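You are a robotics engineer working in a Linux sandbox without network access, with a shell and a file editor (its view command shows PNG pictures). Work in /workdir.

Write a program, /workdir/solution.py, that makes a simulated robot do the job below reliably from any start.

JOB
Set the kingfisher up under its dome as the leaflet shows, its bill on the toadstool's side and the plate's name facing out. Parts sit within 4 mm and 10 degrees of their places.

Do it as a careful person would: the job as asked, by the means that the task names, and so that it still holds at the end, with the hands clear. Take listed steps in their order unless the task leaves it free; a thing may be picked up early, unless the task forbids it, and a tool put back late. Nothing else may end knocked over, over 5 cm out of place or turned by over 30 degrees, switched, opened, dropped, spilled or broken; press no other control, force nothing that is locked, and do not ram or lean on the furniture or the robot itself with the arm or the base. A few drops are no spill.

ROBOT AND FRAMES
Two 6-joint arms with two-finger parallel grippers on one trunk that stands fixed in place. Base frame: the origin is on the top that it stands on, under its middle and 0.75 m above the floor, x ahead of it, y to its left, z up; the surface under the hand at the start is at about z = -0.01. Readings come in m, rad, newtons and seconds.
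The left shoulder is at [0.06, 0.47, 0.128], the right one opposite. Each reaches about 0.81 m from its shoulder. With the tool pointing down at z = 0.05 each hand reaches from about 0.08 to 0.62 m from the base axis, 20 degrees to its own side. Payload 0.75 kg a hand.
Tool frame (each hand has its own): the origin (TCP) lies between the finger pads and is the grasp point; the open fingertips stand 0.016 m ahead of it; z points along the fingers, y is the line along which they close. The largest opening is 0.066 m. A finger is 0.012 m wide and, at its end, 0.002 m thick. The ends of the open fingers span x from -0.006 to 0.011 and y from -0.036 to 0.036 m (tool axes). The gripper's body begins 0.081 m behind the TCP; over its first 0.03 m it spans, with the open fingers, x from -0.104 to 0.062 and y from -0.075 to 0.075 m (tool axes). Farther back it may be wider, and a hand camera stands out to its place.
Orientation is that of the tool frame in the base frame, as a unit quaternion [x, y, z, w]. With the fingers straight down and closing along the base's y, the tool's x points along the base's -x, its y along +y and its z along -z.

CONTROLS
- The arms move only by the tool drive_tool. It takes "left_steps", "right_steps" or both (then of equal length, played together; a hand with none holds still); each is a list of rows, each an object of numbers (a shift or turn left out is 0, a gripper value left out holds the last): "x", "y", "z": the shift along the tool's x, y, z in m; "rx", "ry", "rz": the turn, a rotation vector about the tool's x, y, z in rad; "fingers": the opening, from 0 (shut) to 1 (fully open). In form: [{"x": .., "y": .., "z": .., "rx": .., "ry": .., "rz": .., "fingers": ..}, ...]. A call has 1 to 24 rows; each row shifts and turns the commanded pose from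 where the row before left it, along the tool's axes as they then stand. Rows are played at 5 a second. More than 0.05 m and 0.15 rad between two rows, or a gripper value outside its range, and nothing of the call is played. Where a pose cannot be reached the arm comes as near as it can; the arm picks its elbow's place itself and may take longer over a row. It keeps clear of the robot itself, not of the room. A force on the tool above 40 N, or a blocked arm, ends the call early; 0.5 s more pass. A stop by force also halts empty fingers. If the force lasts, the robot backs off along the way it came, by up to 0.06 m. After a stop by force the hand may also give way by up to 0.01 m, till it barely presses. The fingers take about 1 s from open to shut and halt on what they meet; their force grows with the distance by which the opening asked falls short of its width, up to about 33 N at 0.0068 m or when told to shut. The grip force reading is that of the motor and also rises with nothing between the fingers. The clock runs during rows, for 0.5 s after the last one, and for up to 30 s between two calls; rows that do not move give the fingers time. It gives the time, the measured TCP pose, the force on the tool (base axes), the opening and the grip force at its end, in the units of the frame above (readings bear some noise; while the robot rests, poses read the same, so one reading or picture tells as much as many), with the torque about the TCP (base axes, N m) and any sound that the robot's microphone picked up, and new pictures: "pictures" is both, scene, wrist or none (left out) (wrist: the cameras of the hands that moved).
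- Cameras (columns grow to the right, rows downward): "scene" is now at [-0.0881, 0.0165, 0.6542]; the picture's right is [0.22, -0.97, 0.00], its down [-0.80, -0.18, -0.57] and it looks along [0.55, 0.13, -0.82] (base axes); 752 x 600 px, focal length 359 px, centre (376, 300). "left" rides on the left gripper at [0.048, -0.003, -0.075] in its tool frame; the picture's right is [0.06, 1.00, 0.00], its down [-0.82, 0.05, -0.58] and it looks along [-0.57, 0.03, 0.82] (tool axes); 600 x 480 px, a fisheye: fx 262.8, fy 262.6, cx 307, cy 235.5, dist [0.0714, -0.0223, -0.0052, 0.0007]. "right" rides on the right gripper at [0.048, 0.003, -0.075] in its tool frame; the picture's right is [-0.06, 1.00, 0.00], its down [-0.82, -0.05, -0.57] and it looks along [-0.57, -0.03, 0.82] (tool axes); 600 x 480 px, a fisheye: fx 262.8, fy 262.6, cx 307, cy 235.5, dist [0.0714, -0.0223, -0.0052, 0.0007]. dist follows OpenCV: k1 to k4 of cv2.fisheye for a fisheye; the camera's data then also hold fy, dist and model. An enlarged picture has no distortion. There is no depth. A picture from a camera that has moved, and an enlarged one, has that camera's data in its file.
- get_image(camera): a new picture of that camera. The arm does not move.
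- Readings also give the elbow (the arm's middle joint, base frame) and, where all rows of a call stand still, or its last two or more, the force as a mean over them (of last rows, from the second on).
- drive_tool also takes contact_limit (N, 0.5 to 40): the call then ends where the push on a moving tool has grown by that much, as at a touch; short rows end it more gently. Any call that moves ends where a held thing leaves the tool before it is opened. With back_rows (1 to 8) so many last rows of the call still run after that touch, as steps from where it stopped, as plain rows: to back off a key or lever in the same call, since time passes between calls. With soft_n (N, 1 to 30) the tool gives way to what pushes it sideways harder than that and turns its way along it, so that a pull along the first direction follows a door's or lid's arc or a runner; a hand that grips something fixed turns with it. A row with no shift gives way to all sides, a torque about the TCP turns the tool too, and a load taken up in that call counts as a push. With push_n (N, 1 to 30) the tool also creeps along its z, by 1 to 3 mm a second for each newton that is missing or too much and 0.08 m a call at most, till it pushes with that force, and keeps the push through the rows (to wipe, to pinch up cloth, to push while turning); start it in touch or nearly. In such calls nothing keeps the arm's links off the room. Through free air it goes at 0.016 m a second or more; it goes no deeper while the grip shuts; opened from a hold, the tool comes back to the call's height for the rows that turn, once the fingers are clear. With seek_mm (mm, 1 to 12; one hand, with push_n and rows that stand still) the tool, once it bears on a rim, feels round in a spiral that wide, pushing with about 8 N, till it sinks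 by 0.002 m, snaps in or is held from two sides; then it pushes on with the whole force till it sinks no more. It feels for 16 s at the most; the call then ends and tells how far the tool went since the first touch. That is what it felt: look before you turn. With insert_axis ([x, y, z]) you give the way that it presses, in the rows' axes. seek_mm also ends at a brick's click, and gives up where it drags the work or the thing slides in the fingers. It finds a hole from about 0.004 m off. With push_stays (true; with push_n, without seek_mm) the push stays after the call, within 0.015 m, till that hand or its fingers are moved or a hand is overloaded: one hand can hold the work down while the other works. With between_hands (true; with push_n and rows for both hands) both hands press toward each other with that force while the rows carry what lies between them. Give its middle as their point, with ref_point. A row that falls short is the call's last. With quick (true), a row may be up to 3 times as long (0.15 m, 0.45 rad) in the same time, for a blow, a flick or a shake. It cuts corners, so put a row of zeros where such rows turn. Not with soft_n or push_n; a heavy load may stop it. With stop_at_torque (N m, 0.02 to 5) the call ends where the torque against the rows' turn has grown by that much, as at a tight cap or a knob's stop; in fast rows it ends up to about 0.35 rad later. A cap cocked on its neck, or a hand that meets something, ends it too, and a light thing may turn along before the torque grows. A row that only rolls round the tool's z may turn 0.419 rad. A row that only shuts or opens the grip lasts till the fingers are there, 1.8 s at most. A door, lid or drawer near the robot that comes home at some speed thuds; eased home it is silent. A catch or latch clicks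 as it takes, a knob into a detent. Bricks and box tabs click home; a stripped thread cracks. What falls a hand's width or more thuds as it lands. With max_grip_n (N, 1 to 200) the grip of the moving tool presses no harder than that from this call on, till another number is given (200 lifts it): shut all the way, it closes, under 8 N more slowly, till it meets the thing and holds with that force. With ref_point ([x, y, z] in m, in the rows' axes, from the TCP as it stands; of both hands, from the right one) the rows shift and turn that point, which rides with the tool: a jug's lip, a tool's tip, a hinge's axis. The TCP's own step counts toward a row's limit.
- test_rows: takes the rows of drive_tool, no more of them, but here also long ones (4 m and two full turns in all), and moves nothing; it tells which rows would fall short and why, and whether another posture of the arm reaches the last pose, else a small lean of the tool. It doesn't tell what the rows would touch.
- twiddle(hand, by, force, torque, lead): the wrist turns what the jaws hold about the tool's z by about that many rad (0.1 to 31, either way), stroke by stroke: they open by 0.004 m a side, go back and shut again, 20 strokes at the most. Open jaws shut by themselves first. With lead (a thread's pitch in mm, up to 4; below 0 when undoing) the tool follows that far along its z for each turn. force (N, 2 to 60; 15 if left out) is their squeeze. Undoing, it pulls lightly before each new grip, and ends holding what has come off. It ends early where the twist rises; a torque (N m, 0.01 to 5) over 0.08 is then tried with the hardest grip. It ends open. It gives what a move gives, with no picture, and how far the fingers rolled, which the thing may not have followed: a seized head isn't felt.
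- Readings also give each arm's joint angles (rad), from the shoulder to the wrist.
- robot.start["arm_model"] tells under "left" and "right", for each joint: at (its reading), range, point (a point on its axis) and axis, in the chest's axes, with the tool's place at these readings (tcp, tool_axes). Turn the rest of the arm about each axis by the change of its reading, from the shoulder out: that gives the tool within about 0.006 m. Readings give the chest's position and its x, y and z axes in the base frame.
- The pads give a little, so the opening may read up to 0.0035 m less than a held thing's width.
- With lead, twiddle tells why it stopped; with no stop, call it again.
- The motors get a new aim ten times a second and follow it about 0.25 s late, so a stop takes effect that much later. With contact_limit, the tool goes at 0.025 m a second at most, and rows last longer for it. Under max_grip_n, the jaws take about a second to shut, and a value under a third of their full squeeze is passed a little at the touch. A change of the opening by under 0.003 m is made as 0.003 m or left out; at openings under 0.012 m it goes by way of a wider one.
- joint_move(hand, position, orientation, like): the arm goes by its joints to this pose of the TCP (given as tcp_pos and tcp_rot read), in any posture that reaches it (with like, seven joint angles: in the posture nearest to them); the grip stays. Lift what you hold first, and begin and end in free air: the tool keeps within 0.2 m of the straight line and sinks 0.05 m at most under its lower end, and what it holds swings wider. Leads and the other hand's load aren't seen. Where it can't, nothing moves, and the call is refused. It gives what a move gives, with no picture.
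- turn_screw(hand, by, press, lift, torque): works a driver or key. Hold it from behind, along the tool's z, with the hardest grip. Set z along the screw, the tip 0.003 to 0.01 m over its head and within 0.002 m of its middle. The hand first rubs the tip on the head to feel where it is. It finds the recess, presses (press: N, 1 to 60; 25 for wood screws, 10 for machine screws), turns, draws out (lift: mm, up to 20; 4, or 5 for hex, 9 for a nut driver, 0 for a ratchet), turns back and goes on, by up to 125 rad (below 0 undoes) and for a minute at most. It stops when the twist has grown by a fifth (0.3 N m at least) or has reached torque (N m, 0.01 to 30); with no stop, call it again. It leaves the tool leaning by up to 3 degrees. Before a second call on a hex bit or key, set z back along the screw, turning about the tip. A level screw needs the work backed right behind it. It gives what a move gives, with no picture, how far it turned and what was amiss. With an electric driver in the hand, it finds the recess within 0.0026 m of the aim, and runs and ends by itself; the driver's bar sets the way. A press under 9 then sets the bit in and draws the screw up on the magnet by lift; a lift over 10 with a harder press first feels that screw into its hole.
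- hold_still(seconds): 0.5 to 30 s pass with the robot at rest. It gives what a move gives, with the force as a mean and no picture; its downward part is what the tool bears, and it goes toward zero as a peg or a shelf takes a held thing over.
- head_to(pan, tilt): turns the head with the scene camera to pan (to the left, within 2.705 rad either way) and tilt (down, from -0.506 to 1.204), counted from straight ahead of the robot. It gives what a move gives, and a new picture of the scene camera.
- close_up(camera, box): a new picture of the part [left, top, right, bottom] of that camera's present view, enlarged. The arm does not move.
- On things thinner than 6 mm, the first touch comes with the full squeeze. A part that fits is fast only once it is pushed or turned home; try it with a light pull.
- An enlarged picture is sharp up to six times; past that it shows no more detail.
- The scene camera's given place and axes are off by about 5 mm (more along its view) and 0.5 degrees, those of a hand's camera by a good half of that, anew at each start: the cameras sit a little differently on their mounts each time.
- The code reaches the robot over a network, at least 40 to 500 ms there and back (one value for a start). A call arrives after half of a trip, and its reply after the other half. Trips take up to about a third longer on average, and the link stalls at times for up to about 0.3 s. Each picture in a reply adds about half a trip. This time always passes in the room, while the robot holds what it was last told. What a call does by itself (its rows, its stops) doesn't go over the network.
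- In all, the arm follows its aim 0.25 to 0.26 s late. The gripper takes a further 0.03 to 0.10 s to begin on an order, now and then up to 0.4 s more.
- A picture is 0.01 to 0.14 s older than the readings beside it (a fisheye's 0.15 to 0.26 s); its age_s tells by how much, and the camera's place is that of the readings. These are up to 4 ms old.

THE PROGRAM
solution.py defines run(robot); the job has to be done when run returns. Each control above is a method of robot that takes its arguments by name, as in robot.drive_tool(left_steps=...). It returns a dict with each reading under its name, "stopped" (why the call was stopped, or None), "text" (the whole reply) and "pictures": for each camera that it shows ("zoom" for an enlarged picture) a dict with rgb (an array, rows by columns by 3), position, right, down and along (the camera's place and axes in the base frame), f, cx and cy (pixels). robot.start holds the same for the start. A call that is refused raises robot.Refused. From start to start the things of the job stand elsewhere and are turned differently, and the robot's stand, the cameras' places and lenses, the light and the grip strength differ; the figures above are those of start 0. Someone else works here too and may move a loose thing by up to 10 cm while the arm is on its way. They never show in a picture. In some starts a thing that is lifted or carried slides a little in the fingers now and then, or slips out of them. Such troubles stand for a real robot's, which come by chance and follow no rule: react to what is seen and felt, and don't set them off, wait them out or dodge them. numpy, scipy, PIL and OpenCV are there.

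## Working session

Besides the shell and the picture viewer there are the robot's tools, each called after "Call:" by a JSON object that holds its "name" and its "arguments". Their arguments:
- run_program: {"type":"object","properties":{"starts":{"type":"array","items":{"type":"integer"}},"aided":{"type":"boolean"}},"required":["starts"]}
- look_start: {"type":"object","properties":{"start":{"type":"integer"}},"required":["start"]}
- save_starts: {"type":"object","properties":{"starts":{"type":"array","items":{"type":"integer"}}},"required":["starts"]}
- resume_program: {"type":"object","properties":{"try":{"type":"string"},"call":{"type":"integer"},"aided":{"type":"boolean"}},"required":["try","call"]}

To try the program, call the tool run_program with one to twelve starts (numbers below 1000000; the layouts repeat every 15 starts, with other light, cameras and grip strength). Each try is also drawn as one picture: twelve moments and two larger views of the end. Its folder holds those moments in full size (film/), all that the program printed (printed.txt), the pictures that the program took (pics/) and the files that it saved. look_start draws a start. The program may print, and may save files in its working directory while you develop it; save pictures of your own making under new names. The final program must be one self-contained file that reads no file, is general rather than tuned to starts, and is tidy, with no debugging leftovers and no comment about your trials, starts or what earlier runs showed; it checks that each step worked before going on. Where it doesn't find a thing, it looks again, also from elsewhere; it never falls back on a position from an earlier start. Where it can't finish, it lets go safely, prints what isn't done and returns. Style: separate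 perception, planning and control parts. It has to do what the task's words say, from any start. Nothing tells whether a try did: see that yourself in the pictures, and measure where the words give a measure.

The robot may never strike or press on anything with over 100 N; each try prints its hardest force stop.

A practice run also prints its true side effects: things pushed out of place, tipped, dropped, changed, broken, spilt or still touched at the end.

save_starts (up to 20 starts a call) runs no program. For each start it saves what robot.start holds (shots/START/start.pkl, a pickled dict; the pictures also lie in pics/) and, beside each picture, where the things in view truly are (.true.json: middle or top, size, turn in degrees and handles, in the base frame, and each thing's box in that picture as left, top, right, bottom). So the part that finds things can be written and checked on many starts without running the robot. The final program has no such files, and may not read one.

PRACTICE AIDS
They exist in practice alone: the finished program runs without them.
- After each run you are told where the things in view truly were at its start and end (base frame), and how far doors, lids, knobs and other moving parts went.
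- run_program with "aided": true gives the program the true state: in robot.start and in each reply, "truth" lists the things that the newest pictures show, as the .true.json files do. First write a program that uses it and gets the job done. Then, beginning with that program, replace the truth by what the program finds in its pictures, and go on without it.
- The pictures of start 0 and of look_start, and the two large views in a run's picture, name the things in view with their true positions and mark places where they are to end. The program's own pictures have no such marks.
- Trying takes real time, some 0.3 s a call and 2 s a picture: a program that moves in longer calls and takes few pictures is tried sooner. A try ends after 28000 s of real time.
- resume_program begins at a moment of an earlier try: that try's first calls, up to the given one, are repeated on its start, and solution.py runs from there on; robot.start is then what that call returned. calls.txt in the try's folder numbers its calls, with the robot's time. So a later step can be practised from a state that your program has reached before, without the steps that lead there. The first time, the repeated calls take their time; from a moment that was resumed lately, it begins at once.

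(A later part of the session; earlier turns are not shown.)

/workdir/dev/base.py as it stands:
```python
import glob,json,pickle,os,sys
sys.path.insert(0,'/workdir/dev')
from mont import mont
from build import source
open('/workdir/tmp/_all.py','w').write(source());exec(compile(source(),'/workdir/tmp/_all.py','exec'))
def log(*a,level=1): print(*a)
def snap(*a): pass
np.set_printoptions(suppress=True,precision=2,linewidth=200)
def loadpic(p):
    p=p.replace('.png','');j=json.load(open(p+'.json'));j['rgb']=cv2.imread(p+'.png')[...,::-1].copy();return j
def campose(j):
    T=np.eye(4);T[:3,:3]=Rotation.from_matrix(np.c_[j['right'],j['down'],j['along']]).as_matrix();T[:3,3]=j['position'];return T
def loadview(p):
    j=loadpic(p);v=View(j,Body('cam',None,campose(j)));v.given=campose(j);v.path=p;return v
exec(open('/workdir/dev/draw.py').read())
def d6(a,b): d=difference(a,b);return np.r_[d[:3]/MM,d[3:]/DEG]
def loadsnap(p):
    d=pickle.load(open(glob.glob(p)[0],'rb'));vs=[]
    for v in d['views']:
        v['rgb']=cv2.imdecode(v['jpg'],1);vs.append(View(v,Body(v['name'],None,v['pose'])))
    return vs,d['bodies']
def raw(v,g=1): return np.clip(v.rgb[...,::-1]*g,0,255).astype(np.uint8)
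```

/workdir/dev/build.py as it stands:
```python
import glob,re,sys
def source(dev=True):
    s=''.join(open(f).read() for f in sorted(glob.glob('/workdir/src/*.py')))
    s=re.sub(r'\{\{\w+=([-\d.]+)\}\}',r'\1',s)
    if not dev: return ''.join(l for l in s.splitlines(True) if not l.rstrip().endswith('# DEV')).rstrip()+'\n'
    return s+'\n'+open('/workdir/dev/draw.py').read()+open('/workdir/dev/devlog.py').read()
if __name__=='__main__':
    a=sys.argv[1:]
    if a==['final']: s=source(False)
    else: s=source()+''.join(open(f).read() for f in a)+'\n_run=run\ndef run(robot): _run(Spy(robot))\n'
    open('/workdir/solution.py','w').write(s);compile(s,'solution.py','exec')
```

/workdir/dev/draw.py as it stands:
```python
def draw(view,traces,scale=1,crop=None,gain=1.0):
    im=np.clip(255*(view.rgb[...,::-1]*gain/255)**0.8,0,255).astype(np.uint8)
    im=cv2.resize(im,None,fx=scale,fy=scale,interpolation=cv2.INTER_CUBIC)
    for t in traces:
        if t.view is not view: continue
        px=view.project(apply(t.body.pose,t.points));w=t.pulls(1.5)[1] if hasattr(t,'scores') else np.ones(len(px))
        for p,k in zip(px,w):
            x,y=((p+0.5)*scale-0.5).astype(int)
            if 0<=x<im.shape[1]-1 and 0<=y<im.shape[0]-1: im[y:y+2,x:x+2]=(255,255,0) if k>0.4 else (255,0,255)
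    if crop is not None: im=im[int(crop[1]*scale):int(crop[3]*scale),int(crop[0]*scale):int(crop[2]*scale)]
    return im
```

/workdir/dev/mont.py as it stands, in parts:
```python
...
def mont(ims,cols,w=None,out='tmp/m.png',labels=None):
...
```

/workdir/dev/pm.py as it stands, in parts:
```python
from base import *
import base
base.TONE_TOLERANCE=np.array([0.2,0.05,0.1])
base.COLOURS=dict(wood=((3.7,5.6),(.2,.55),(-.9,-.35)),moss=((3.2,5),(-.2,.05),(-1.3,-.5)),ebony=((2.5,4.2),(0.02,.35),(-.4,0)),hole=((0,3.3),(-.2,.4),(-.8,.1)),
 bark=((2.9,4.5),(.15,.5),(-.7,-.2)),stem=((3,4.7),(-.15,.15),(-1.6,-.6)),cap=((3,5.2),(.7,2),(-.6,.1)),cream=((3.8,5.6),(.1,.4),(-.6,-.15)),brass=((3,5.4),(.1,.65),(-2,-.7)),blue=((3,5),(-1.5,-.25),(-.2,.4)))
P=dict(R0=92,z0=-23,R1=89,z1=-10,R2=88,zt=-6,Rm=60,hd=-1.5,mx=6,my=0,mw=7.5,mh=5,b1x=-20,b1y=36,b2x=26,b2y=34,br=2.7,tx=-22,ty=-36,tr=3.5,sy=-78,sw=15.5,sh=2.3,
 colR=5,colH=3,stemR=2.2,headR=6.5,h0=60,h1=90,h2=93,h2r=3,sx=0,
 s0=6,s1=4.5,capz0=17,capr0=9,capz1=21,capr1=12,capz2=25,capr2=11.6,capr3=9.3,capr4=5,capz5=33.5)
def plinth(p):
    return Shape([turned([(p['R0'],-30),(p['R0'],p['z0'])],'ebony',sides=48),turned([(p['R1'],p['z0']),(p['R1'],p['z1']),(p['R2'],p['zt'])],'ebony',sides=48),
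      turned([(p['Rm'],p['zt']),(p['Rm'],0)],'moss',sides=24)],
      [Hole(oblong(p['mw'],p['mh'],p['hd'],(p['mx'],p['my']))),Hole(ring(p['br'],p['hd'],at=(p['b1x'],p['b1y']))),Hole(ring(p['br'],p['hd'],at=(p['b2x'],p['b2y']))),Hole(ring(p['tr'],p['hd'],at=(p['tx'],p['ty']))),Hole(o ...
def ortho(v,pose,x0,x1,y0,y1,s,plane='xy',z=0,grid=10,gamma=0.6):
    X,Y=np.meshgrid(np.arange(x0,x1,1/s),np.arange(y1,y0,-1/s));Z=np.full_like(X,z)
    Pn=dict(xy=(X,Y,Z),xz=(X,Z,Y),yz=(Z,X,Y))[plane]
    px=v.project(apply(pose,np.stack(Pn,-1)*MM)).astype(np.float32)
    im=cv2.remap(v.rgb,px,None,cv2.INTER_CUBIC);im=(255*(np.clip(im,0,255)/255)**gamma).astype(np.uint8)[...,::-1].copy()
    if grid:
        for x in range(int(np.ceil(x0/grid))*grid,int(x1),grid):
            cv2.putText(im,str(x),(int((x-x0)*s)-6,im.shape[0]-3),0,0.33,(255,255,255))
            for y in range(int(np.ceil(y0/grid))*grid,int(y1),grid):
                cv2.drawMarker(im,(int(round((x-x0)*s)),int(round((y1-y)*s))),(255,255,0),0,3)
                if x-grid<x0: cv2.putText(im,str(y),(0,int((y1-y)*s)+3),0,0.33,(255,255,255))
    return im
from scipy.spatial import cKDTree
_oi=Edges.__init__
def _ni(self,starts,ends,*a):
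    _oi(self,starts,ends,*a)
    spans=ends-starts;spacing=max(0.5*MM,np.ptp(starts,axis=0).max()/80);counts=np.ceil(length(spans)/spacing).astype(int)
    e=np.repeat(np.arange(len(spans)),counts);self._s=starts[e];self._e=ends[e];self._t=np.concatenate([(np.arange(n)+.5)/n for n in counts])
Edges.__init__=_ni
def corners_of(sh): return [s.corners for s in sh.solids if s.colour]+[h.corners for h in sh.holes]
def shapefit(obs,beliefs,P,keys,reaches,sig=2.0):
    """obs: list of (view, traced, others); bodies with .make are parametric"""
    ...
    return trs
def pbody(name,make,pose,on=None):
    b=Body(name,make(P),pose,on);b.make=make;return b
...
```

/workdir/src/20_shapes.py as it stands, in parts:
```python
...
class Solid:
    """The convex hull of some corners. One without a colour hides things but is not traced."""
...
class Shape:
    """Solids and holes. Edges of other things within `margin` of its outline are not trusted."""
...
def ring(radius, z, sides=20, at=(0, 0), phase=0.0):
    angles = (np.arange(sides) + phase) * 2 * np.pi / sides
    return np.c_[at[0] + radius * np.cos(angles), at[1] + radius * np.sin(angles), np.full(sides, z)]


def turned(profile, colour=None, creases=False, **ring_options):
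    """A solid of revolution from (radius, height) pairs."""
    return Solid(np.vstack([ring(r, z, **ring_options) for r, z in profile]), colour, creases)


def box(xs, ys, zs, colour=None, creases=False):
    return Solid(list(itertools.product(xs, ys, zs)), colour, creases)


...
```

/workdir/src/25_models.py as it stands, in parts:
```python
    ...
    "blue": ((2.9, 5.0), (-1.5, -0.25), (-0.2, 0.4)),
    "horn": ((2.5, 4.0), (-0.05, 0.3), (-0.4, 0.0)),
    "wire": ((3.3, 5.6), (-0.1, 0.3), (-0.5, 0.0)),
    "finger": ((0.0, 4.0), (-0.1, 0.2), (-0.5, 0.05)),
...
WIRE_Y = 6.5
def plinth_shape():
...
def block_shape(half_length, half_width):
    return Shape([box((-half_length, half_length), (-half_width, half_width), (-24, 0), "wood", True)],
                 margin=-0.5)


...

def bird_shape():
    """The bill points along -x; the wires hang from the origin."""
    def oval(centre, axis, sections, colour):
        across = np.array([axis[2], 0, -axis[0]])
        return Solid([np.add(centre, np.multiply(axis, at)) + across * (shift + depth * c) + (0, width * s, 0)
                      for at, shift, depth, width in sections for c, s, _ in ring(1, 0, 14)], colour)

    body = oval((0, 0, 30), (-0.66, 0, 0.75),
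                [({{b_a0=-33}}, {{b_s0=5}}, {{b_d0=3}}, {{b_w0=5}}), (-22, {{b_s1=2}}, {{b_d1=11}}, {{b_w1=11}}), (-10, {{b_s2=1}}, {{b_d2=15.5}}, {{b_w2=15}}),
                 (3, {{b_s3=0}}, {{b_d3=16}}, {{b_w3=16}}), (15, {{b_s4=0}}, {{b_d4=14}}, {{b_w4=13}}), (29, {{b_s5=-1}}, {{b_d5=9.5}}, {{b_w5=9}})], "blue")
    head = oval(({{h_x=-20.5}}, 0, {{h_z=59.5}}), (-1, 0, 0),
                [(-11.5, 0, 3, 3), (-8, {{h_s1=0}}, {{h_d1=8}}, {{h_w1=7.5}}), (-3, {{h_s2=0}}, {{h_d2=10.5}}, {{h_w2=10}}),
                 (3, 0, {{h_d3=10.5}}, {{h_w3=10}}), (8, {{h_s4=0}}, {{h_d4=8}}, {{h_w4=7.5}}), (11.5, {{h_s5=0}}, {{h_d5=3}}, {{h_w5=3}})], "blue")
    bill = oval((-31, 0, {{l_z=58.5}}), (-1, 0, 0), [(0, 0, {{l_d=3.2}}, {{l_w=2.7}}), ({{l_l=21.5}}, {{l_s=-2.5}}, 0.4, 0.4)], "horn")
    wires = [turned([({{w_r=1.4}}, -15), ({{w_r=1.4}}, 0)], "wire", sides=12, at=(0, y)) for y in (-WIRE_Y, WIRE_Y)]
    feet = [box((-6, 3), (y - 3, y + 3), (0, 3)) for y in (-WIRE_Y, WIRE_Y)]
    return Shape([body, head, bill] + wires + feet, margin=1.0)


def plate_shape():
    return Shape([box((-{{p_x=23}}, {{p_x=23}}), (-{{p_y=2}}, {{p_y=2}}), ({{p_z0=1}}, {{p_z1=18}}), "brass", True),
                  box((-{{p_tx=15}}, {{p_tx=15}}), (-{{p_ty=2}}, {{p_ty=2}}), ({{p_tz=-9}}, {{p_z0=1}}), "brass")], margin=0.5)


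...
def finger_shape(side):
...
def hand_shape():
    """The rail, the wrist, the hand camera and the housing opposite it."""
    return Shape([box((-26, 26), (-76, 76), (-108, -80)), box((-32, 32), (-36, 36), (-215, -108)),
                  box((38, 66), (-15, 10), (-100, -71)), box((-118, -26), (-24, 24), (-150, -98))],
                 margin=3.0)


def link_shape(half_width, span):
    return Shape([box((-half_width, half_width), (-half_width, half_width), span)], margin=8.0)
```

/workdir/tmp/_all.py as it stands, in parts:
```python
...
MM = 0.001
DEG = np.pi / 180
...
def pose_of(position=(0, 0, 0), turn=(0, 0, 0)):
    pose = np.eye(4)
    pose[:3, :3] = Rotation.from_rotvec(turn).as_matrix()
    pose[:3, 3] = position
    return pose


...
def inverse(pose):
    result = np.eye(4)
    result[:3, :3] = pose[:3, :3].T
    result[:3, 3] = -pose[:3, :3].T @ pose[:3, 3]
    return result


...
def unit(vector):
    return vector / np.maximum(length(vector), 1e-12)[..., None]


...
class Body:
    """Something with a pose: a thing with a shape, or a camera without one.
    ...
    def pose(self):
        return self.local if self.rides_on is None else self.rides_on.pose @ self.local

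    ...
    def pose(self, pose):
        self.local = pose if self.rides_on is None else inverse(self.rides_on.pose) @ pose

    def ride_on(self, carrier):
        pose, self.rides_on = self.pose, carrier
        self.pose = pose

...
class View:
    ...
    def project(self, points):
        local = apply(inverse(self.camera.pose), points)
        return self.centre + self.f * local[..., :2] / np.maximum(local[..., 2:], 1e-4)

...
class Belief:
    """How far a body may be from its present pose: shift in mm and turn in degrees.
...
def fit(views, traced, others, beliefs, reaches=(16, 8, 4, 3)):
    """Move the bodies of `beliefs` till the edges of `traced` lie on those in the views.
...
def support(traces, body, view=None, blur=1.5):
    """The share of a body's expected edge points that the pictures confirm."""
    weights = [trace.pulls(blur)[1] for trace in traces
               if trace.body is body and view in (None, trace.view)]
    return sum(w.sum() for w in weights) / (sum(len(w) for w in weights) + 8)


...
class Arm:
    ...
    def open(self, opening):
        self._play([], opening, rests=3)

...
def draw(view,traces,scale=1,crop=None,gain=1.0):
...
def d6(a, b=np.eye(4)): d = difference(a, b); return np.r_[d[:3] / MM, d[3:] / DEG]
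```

View /workdir/tmp/m.png

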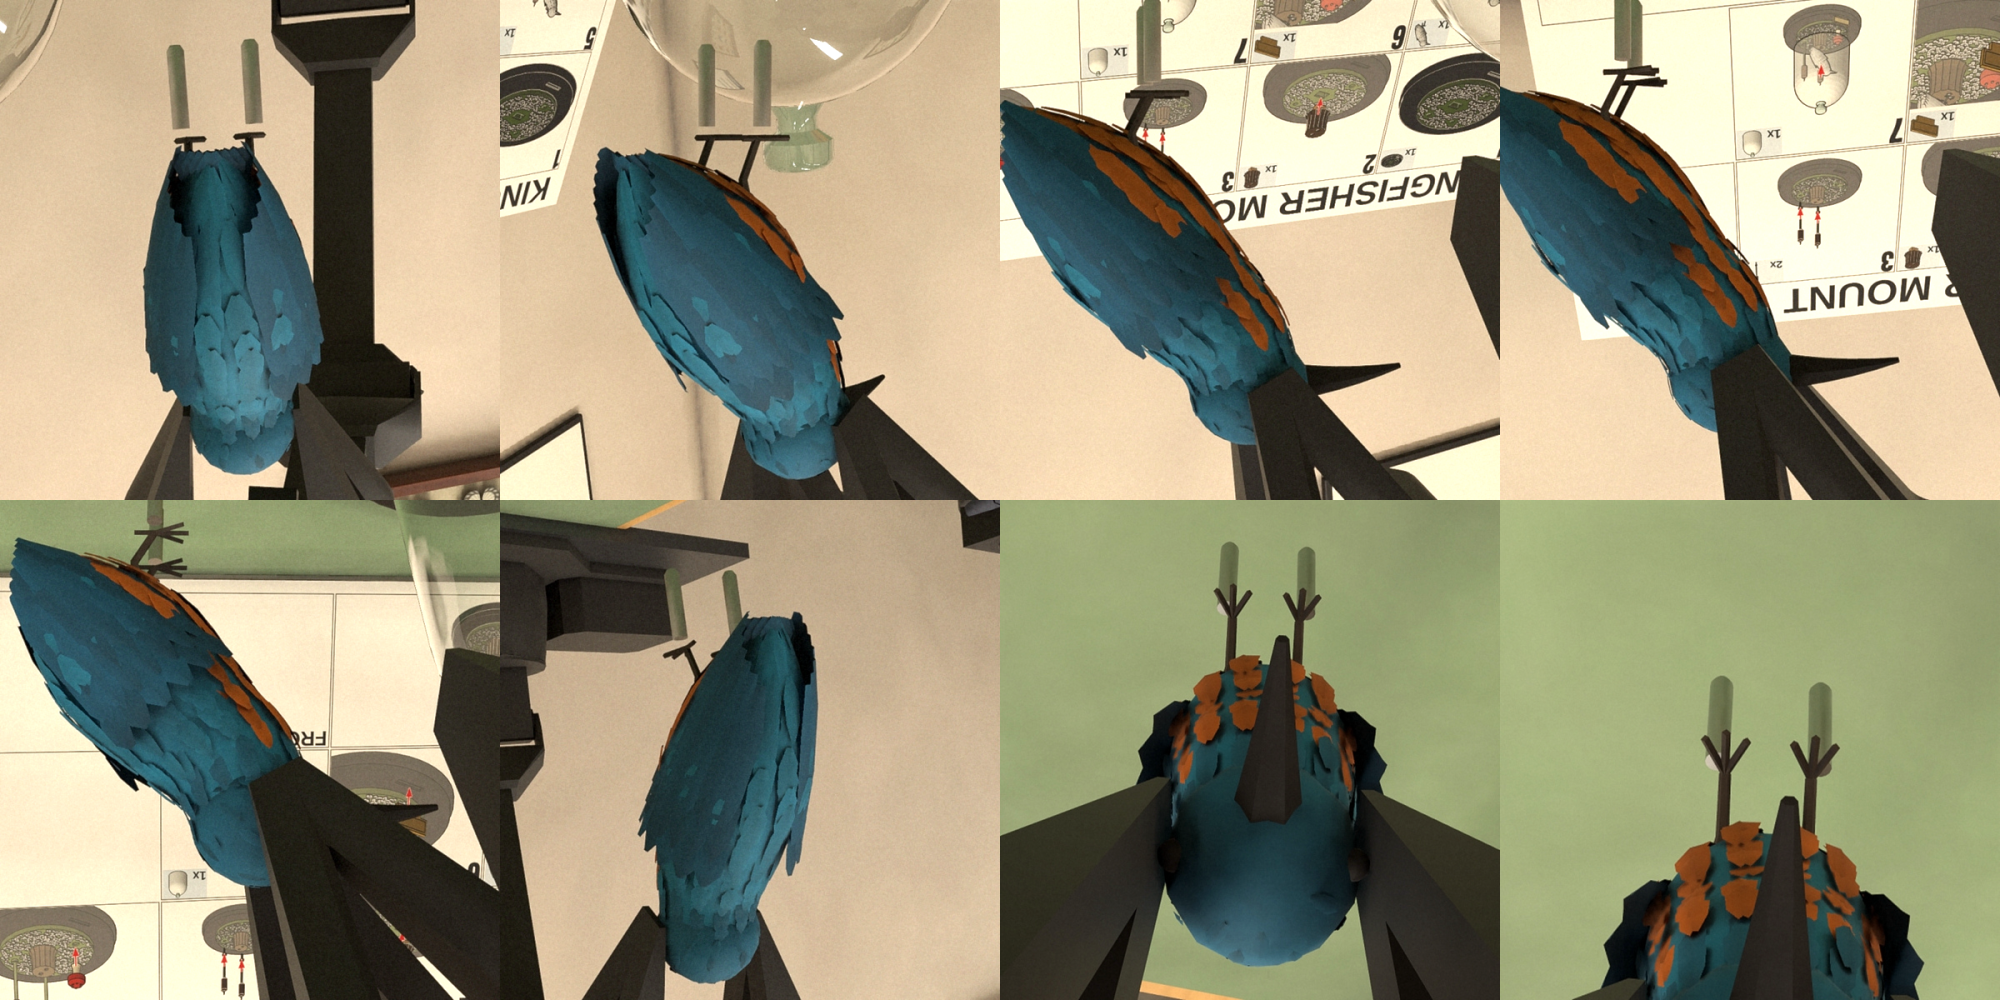

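```bash
cd /workdir; python3 - <<'E'
import re
s=open('dev/pm.py').read()
a=s.index('def ortho');b=s.index('def pbody')
new='''from base import *
import base,re
SRC='/workdir/src/25_models.py'
_t=open(SRC).read()
P={}
for k,v in re.findall(r'\\{\\{(\\w+)=([-\\d.]+)\\}\\}',_t): P.setdefault(k,float(v))
_ns=dict(vars(base));exec(re.sub(r'\\{\\{(\\w+)=([-\\d.]+)\\}\\}',r"_P['\\1']",_t),_ns)
def maker(name):
    def mk(p): _ns['_P']=p;return _ns[name+'_shape']()
    return mk
MK={n:maker(n) for n in ('stump','bulrush','toadstool','bird','plate','dome')}
def keys_of(name):
    used=[]
    class Spy(dict):
        def __getitem__(s,k):
            if k not in used: used.append(k)
            return P[k]
    MK[name](Spy());return used
def writeback(keys):
    t=open(SRC).read()
    open(SRC,'w').write(re.sub(r'\\{\\{(\\w+)=([-\\d.]+)\\}\\}',lambda m:'{{%s=%g}}'%(m[1],round(P[m[1]],1)+0) if m[1] in keys else m[0],t))
def pbody(name,pose,on=None):
    b=Body(name,MK[name](P),pose,on);b.make=MK[name];return b
SH=dict(plinth=plinth_shape(),gblock=block_shape(85,25),bblock=block_shape(105,30),left=hand_shape(),right=hand_shape())
SH['upper arm']=link_shape(25,(0,330));SH['forearm']=link_shape(32,(-30,325));FS=[finger_shape(1),finger_shape(-1)]
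def mkbodies(bl):
    out=[];f=0
    for n,p in bl:
        if n=='finger': out.append(Body(n,FS[f%2],p));f+=1
        elif n in MK: out.append(Body(n,SH.setdefault(n,None) or SH.update({n:MK[n](P)}) or SH[n],p))
        else: out.append(Body(n,SH[n],p))
    return out
'''+s[a:b]
open('dev/pm.py','w').write(new)
s=open('src/20_shapes.py').read()
s=s.replace('''def box(xs''','''def limb(start, end, sections, colour, sides=12):
    """Oval sections, each (share of the way, offset, half depth, half width), along a line."""
    way = np.subtract(end, start)
    deep = unit(np.cross((0, 1, 0), way))
    wide = unit(np.cross(way, deep))
    return Solid([start + share * way + (offset + depth * c) * deep + width * s * wide
                  for share, offset, depth, width in sections
                  for c, s, _ in ring(1, 0, sides, phase=0.5)], colour)


def rod(start, end, radius, colour):
    return limb(start, end, [(0, 0, radius, radius), (1, 0, radius, radius)], colour, sides=8)


def box(xs''')
open('src/20_shapes.py','w').write(s)
s=open('src/25_models.py').read()
a=s.index('def bird_shape');b=s.index('def plate_shape')
s=s[:a]+'''def bird_shape():
    """The bill points along -x; the wires hang from the origin."""
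    solids = [limb((26, 0, 3), (-20, 0, 52),
                   [(0.02, {{b_s0=0}}, {{b_d0=2}}, {{b_w0=5}}), (0.2, {{b_s1=1}}, {{b_d1=10}}, {{b_w1=11}}), (0.4, {{b_s2=1}}, {{b_d2=15}}, {{b_w2=15}}),
                    (0.58, {{b_s3=0}}, {{b_d3=16}}, {{b_w3=16}}), (0.76, {{b_s4=0}}, {{b_d4=14}}, {{b_w4=14}}), (1, {{b_s5=-1}}, {{b_d5=9.5}}, {{b_w5=9}})], "blue", 16),
              limb(({{h_x0=-8}}, 0, {{h_z0=58}}), ({{h_x1=-31}}, 0, {{h_z1=58}}),
                   [(0, 0, {{h_d0=2.5}}, {{h_w0=2.5}}), (0.12, {{h_s1=0}}, {{h_d1=7}}, {{h_w1=7}}), (0.36, {{h_s2=0}}, {{h_d2=10}}, {{h_w2=9.8}}),
                    (0.64, {{h_s3=0}}, {{h_d3=10}}, {{h_w3=9.8}}), (0.88, {{h_s4=0}}, {{h_d4=7}}, {{h_w4=7}}), (1, 0, {{h_d0=2.5}}, {{h_w0=2.5}})], "blue", 16),
              limb((-30, 0, {{l_z0=57.5}}), ({{l_x=-49}}, 0, {{l_z1=54.5}}), [(0, 0, {{l_d0=3.2}}, {{l_w0=3}}), (1, 0, {{l_d1=0.5}}, {{l_w1=0.5}})], "horn", 6)]
    for y in (-WIRE_Y, WIRE_Y):
        ankle = np.array([{{a_x=0}}, y, {{a_z=1}}])
        solids.append(turned([({{w_t=0.8}}, -15), ({{w_r=1.4}}, {{w_z0=-14}}), ({{w_r=1.4}}, {{w_z1=-1}})], "wire", sides=12, at=(0, y)))
        solids.append(rod(ankle, ({{g_x=3.5}}, np.sign(y) * {{g_y=5.8}}, 11), {{g_r=0.8}}, "horn"))
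        solids += [rod(ankle, ankle + toe, {{o_r=0.6}}, "horn")
                   for toe in (({{o_x1=-6}}, -{{o_y=2.7}}, {{o_z=0}}), ({{o_x0=-6.5}}, 0, {{o_z=0}}), ({{o_x1=-6}}, {{o_y=2.7}}, {{o_z=0}}), ({{o_x2=4}}, 0, {{o_z=0}}))]
    return Shape(solids, margin=0.5)


'''+s[b:]
s=s.replace('''"wire": ((3.3, 5.6), (-0.1, 0.3), (-0.5, 0.0)),''','''"wire": ((3.0, 5.6), (-0.15, 0.4), (-0.8, 0.0)),''').replace('''"horn": ((2.5, 4.0), (-0.05, 0.3), (-0.4, 0.0)),''','''"horn": ((2.5, 4.1), (-0.05, 0.35), (-0.5, 0.0)),''')
open('src/25_models.py','w').write(s)
E
cat > tmp/fb.py <<'E'
import sys;sys.path.insert(0,'dev')
from pm import *
bird=pbody('bird',np.eye(4));obs=[];bel=[];V=[]
for t in ('0124_r','0128_r','0132_r','0136_r','0140_r','0144_r','0119_w','0121_s'):
    vs,b=loadsnap(f'runs/008_start0/snap/{t}.pkl');v=vs[0];B=inverse(dict(b)['bird'])
    v.camera.pose=B@v.camera.pose
    if not V: fg=[Body('finger',FS[i],B@p) for i,p in enumerate([p for n,p in b if n=='finger'])]
    V.append(v)
hd=Body('h',None,fg[0].pose.copy())
for f in fg: f.ride_on(hd)
V[6].camera.ride_on(hd)
fit([V[6]],[bird],fg,[Belief(hd,3,3)],(30,16,8,4))
for v in V:
    if v is not V[6]: tr=fit([v],[bird]+fg,[],[Belief(v.camera,8,2)],(70,40,20,10))
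obs=[(v,[bird]+fg,[]) for v in V]
ks=keys_of('bird')
tr=shapefit(obs,[Belief(hd,3,3)]+[Belief(v.camera,8,2) for v in V if v is not V[6]],P,ks,(14,10,8,6,5,4,4,3))
print([round(support(tr,bird,v),2) for v in V])
mont([draw(v,tr,gain=1.3) for v in V],4,500);writeback(ks)
E
python3 tmp/fb.py
```

```text
b_s0=1.75, b_d0=6.15, b_w0=7.18, b_s1=1.66, b_d1=10.74, b_w1=11.21, b_s2=0.96, b_d2=15.16, b_w2=14.14, b_s3=1.49, b_d3=14.88, b_w3=16.36, b_s4=2.24, b_d4=12.23, b_w4=16.62, b_s5=1.40, b_d5=10.84, b_w5=8.51, h_x0=-4.10, h_z0=56.96?, h_x1=-31.00, h_z1=55.74?, h_d0=4.05?, h_w0=3.58?, h_s1=1.44?, h_d1=8.20?, h_w1=7.88, h_s2=-0.43?, h_d2=13.41?, h_w2=11.40, h_s3=0.34, h_d3=13.21, h_w3=10.26, h_s4=-0.93?, h_d4=7.88?, h_w4=6.44?, l_z0=56.76, l_x=-48.68, l_z1=56.76, l_d0=4.40, l_w0=3.11, l_d1=1.63, l_w1=0.68, a_x=-0.30, a_z=0.71, w_t=0.92, w_r=1.50, w_z0=-14.29, w_z1=-1.22, g_x=5.69, g_y=6.00, g_r=0.78, o_x1=-3.55, o_y=2.18, o_z=0.10, o_x0=-5.46, o_x2=3.55, o_r=0.52
[np.float64(0.64), np.float64(0.55), np.float64(0.4), np.float64(0.37), np.float64(0.35), np.float64(0.56), np.float64(0.48), np.float64(0.48)]
```

View /workdir/tmp/m.png

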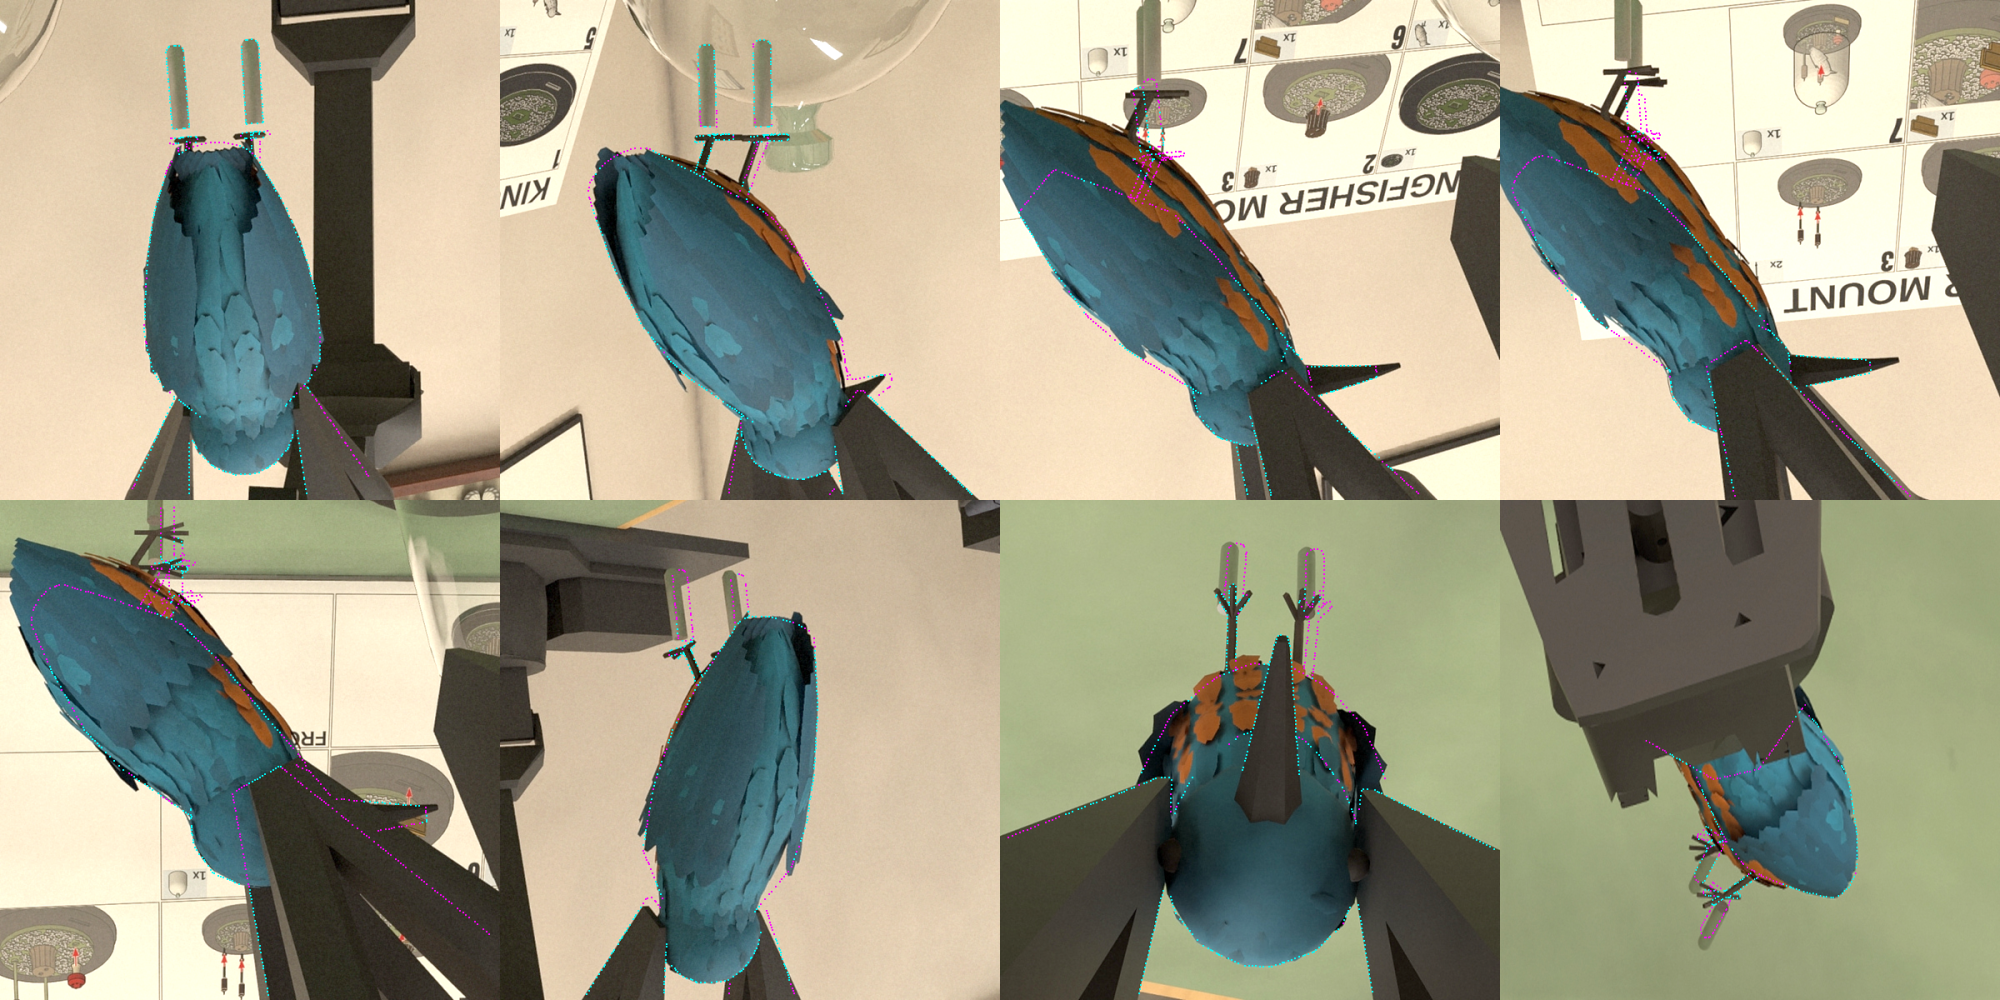

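```bash
cd /workdir; cat > tmp/fb.py <<'E'
import sys;sys.path.insert(0,'dev')
from pm import *
from scipy.optimize import least_squares
V=[]
for t in ('0124_r','0128_r','0132_r','0136_r','0140_r','0144_r','0119_w','0121_s'):
    vs,b=loadsnap(f'runs/008_start0/snap/{t}.pkl');v=vs[0];B=inverse(dict(b)['bird'])
    v.camera.pose=B@v.camera.pose
    if not V: fg=[B@p for n,p in b if n=='finger']
    V.append(v)
L=[dict(tp=(175,45),tm=(249,39),up=(181,128),um=(254,122)),
dict(tp=(207,44),tm=(262,40),up=(207,127),um=(262,125),b=(384,375)),
dict(up=(144,83),um=(151,86),b=(400,366)),
dict(up=(122,57),um=(133,61),b=(399,360)),
dict(ap=(157,68),am=(157,33),b=(437,308)),
dict(tp=(172,70),tm=(228,72),up=(181,137)),
dict(tp=(229,46),tm=(306,51),ap=(232,107),am=(302,112),b=(282,138))]
C0=[v.camera.pose.copy() for v in V]
def res(x,sw):
    pts=dict(tp=(0,6.5,-15),tm=(0,-6.5,-15),up=(0,6.5,x[0]),um=(0,-6.5,x[0]),ap=(x[1],6.5,x[2]),am=(x[1],-6.5,x[2]),b=(x[3],0,x[4]));r=[[x[1]/.5,(x[2]-1)/.5]]
    for i,l in enumerate(L):
        d=x[5+6*i:11+6*i];V[i].camera.pose=pose_of(x[-6:-3]*MM*(i<6),x[-3:]*DEG*(i<6))@pose_of(d[:3]*MM,d[3:]*DEG)@C0[i];r.append(d/[4,4,4,1.5,1.5,1.5])
        for k,p in l.items():
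            if i in sw and k!='b': k=k[0]+('p' if k[1]=='m' else 'm')
            r.append((V[i].project(np.array(pts[k])*MM)-np.array(p)*1.2)/1.2)
    return np.concatenate(r+[x[-6:]/[10,10,10,3,3,3]])
best=min(((least_squares(res,np.r_[-1,0,1,-49,55,np.zeros(48)],args=(sw,)),sw) for sw in [(),(2,3),(4,),(2,3,4)]),key=lambda a:a[0].cost)
print(best[0].cost,best[1],best[0].x[:5]);print(best[0].x[5:].reshape(-1,6));res(best[0].x,best[1])
pickle.dump([v.camera.pose for v in V],open('tmp/bcams.pkl','wb'))
mont([ortho(V[i],np.eye(4),-55,35,-20,70,10,'xz',gamma=.7) for i in (3,4)],2)
E
python3 tmp/fb.py
```

```text
7423.870850173901 (2, 3) [ -0.93   4.43   3.71 -51.95  58.69]
[[   1.34   -7.32   -5.5    -2.66   -0.06    0.22]
 [   0.05   -0.73   -6.01   -1.36    0.1     2.02]
 [  -8.33   -4.33    2.36   -0.92    1.87   -5.44]
 [  -6.83    9.75    5.58    5.27    1.24    1.25]
 [   1.74    6.37   12.53    2.74   -1.54    0.87]
 [  12.14   -3.36   -7.82   -2.68   -2.27    1.4 ]
 [-136.53  -10.95  118.8     2.28  -10.76   -3.02]
 [   0.32    2.2     7.19    1.57   -2.63    1.27]]
```

View /workdir/tmp/m.png

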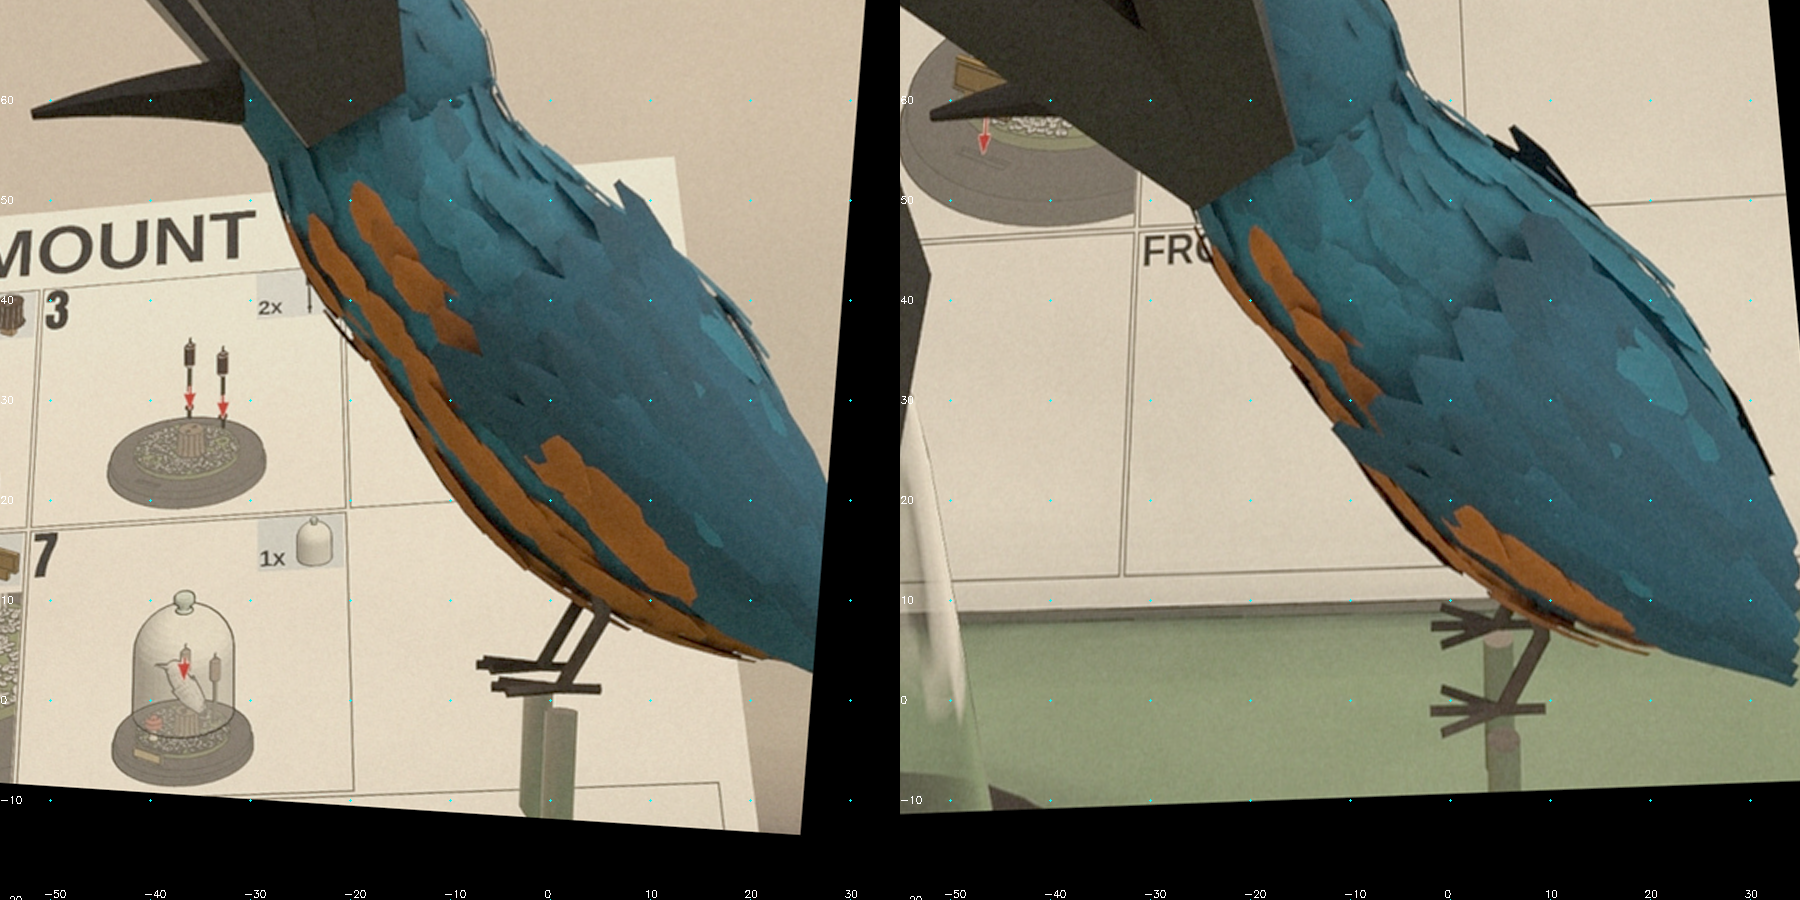

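```bash
cd /workdir; sed -i 's/for sw in \[(),(2,3),(4,),(2,3,4)\]/for sw in [(6,)+a+b+c for a in ((),(2,)) for b in ((),(3,)) for c in ((),(4,))]/' tmp/fb.py; sed -i 's/-55,35,-20,70,10/-55,40,-20,75,8/' tmp/fb.py; python3 tmp/fb.py
```

```text
76.67901133525638 (6, 3) [ -0.93  -0.3    0.04 -54.14  59.47]
[[ 2.33 -7.02 -5.22 -3.05  0.04  0.14]
 [ 1.31 -0.83 -5.76 -1.8  -0.48  0.91]
 [-7.65  0.92  2.27  1.99  0.96 -0.13]
 [-6.89  6.62  6.22  4.83 -0.14 -0.01]
 [-1.21  4.27 11.41  1.7   1.37 -1.  ]
 [12.08 -3.63 -7.83 -3.15 -2.28  0.97]
 [-8.49 -2.77 11.18 -2.04 -3.16 -0.59]
 [-0.54  1.81  6.9   2.07 -2.12  3.54]]
```

View /workdir/tmp/m.png

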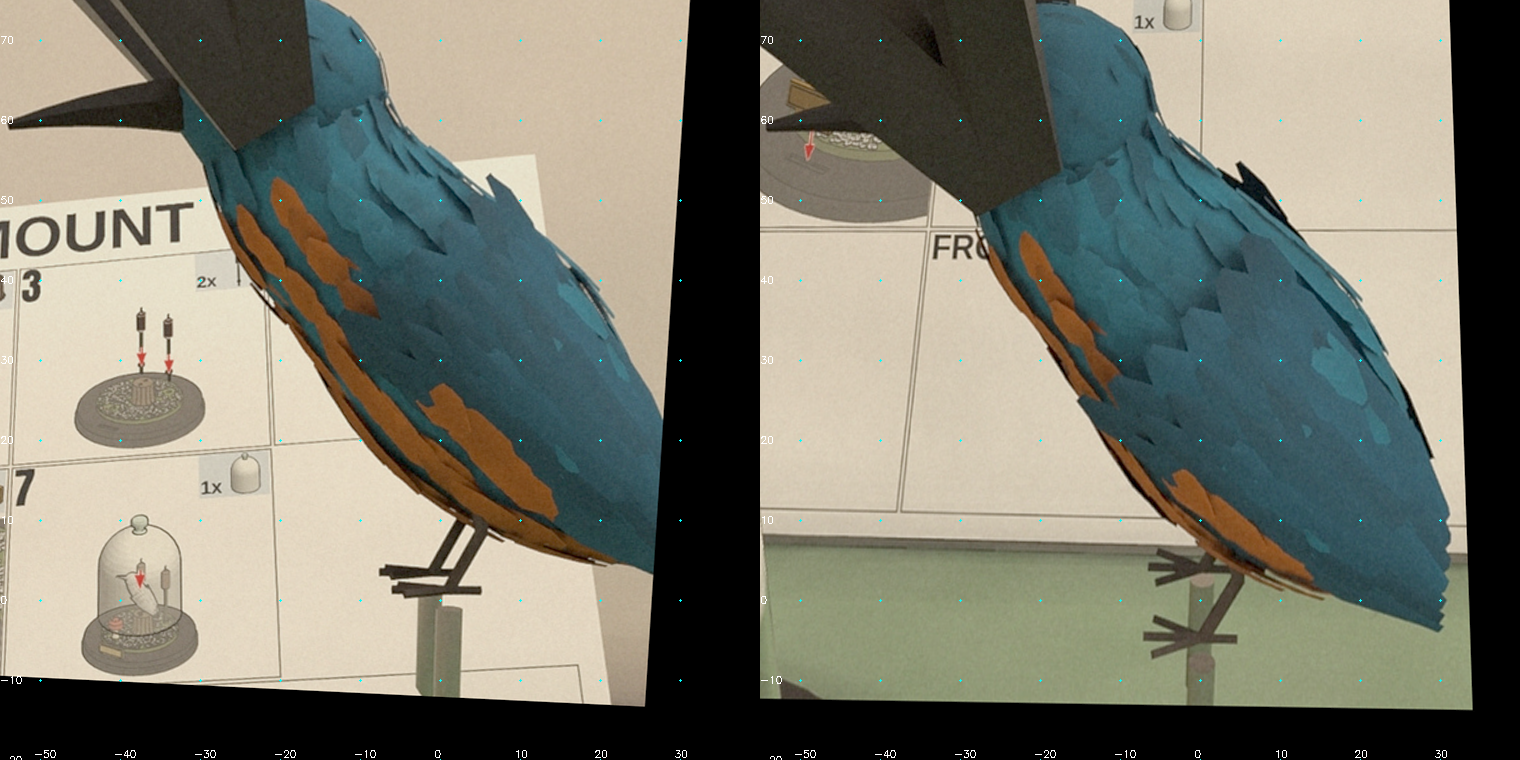

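```bash
cd /workdir; python3 - <<'E'
s=open('src/25_models.py').read()
a=s.index('def bird_shape');b=s.index('def plate_shape')
s=s[:a]+'''def bird_shape():
    """The bill points along -x; the wires hang from the origin."""
    solids = [limb((28, 0, 4), (-18, 0, 55),
                   [(0, {{b_s0=0}}, {{b_d0=2}}, {{b_w0=7}}), (0.2, {{b_s1=0}}, {{b_d1=11}}, {{b_w1=11.5}}), (0.4, {{b_s2=0}}, {{b_d2=16}}, {{b_w2=15}}),
                    (0.58, {{b_s3=0}}, {{b_d3=16.5}}, {{b_w3=16.5}}), (0.76, {{b_s4=0}}, {{b_d4=14.5}}, {{b_w4=13}}), (1, {{b_s5=0}}, {{b_d5=11}}, {{b_w5=9}})], "blue", 16),
              limb(({{h_x0=-7.5}}, 0, {{h_z0=61}}), ({{h_x1=-32}}, 0, {{h_z0=61}}),
                   [(0, 0, {{h_d0=2.5}}, {{h_d0=2.5}}), (0.12, 0, {{h_d1=7.5}}, {{h_w1=7}}), (0.36, 0, {{h_d2=10.7}}, {{h_w2=10}}),
                    (0.64, 0, {{h_d2=10.7}}, {{h_w2=10}}), (0.88, 0, {{h_d1=7.5}}, {{h_w1=7}}), (1, 0, {{h_d0=2.5}}, {{h_d0=2.5}})], "blue", 16),
              limb((-31, 0, {{l_z0=60}}), ({{l_x=-53}}, 0, {{l_z1=57.5}}), [(0, 0, {{l_d0=3.5}}, {{l_w0=3}}), (1, 0, {{l_d1=0.5}}, {{l_w1=0.5}})], "horn", 6)]
    for y in (-{{w_y=6.5}}, {{w_y=6.5}}):
        ankle = np.array([{{a_x=0}}, y, {{a_z=1.5}}])
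        solids.append(turned([({{w_t=0.8}}, -15), ({{w_r=1.5}}, {{w_z0=-14}}), ({{w_r=1.5}}, {{w_z1=-1}})], "wire", sides=12, at=(0, y)))
        solids.append(rod(ankle, ({{g_x=5}}, np.sign(y) * {{g_y=5.8}}, 11), {{g_r=0.8}}, "horn"))
        solids += [rod(ankle, ankle + toe, {{o_r=0.55}}, "horn")
                   for toe in (({{o_x1=-5.5}}, -{{o_y=2.7}}, {{o_z=0}}), ({{o_x0=-6.5}}, 0, {{o_z=0}}), ({{o_x1=-5.5}}, {{o_y=2.7}}, {{o_z=0}}), ({{o_x2=4}}, 0, {{o_z=0}}))]
    return Shape(solids, margin=0.5)


'''+s[b:]
open('src/25_models.py','w').write(s)
E
cat > tmp/fb2.py <<'E'
import sys;sys.path.insert(0,'dev')
from pm import *
bird=pbody('bird',np.eye(4));V=[];C=pickle.load(open('tmp/bcams.pkl','rb'))
for t,c in zip(('0124_r','0128_r','0132_r','0136_r','0140_r','0144_r','0119_w','0121_s'),C):
    vs,b=loadsnap(f'runs/008_start0/snap/{t}.pkl');v=vs[0]
    if t=='0119_w': B=c@inverse(v.camera.pose);fg=[Body('finger',FS[i],B@p) for i,p in enumerate([p for n,p in b if n=='finger'])];hs=Body('h',SH['left'],B@dict(b)['left'])
    v.camera.pose=c if t!='0121_s' else B@v.camera.pose
    if 'r' in t: v.camera.pose[:3,3]*=.975
    V.append(v)
hd=Body('h',None,fg[0].pose.copy())
for f in fg+[hs]: f.ride_on(hd)
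V[6].camera.ride_on(hd)
fit([V[7]],[bird],fg,[Belief(V[7].camera,8,1)],(50,30,16,8,4))
obs=[(v,[bird]+fg,[hs]) for v in V]
bel=[Belief(hd,3,3)]+[Belief(v.camera,8,2) for v in V if v is not V[6]]
ks=keys_of('bird')
tr=shapefit(obs,bel,P,[k for k in ks if k!='w_y'],(14,10,8,6),sig=.7)
# in the block
bb=pbody('bird',pose_of((0,0,0),(0,-4*DEG,0)));blk=Body('b',SH['bblock'],np.eye(4));bel.append(Belief(bb,2,1))
for t in ('008_start0/snap/0103*','008_start0/snap/0107*','007_start0/snap/0103*','006_start0/snap/0287*','008_start0/snap/0010*'):
    vs,b=loadsnap(f'runs/{t}.pkl');B=inverse(dict(b)['bblock']);oth=[o for o in mkbodies([(n,B@p) for n,p in b]) if o.name not in('bird','bblock')]
    for v in vs[:1+(t[-5:] in('0010*',))]:
        v.camera.pose=B@v.camera.pose;obs.append((v,[bb,blk],oth));V.append(v);fit([v],[blk],oth+[bb],[Belief(v.camera,3,1)],(10,5,3));bel.append(Belief(v.camera,3,1))
tr=shapefit(obs,bel,P,ks,(14,10,8,6,5,4,4,3),sig=1)
print([round(support(tr,bird,v)+support(tr,bb,v),2) for v in V],d6(bb.pose))
mont([draw(v,tr,gain=1.3) for v in V[:12]],4,500);writeback(ks)
E
python3 tmp/fb2.py
```

```text
b_s0=-0.96, b_d0=2.09, b_w0=6.76, b_s1=0.67, b_d1=9.74, b_w1=11.81, b_s2=-1.01?, b_d2=14.96?, b_w2=14.64, b_s3=-0.74, b_d3=15.36, b_w3=16.70, b_s4=-1.11, b_d4=13.24, b_w4=13.35, b_s5=0.43, b_d5=9.48, b_w5=10.59, h_x0=-7.26, h_z0=60.39, h_x1=-32.18, h_d0=2.81?, h_d1=8.14, h_w1=9.14, h_d2=11.43, h_w2=10.92, l_z0=59.81, l_x=-52.01, l_z1=57.03, l_d0=3.83, l_w0=3.04?, l_d1=0.55, l_w1=0.58?, a_x=0.24, a_z=1.16, w_t=1.05, w_r=1.55, w_z0=-13.92?, w_z1=-0.94, g_x=5.70, g_y=4.44, g_r=0.72, o_x1=-5.78, o_y=1.24, o_z=0.05, o_x0=-6.75, o_x2=3.86, o_r=0.64
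b_s0=-1.50, b_d0=1.18, b_w0=7.24, b_s1=1.15?, b_d1=9.02?, b_w1=11.11, b_s2=-1.53, b_d2=14.99, b_w2=14.46, b_s3=-1.23, b_d3=15.13, b_w3=16.32, b_s4=-1.35, b_d4=13.05, b_w4=13.63, b_s5=-0.68, b_d5=9.31, b_w5=10.64, h_x0=-7.87, h_z0=59.59, h_x1=-31.39, h_d0=4.19, h_d1=8.60, h_w1=9.20, h_d2=11.61, h_w2=11.12, l_z0=59.37, l_x=-52.19, l_z1=56.55, l_d0=3.75, l_w0=3.18?, l_d1=0.53, l_w1=0.79?, w_y=6.45, a_x=0.11, a_z=1.16, w_t=0.92, w_r=1.54, w_z0=-13.93, w_z1=0.58, g_x=5.62, g_y=4.46, g_r=0.72, o_x1=-5.52, o_y=1.45, o_z=-0.01, o_x0=-6.72, o_x2=3.63, o_r=0.58Traceback (most recent call last):
  File "/workdir/tmp/fb2.py", line 25, in <module>
    print([round(support(tr,bird,v)+support(tr,bb,v),2) for v in V],d6(bb.pose))
                                                                    ~~^^^^^^^^^
TypeError: d6() missing 1 required positional argument: 'b'
```

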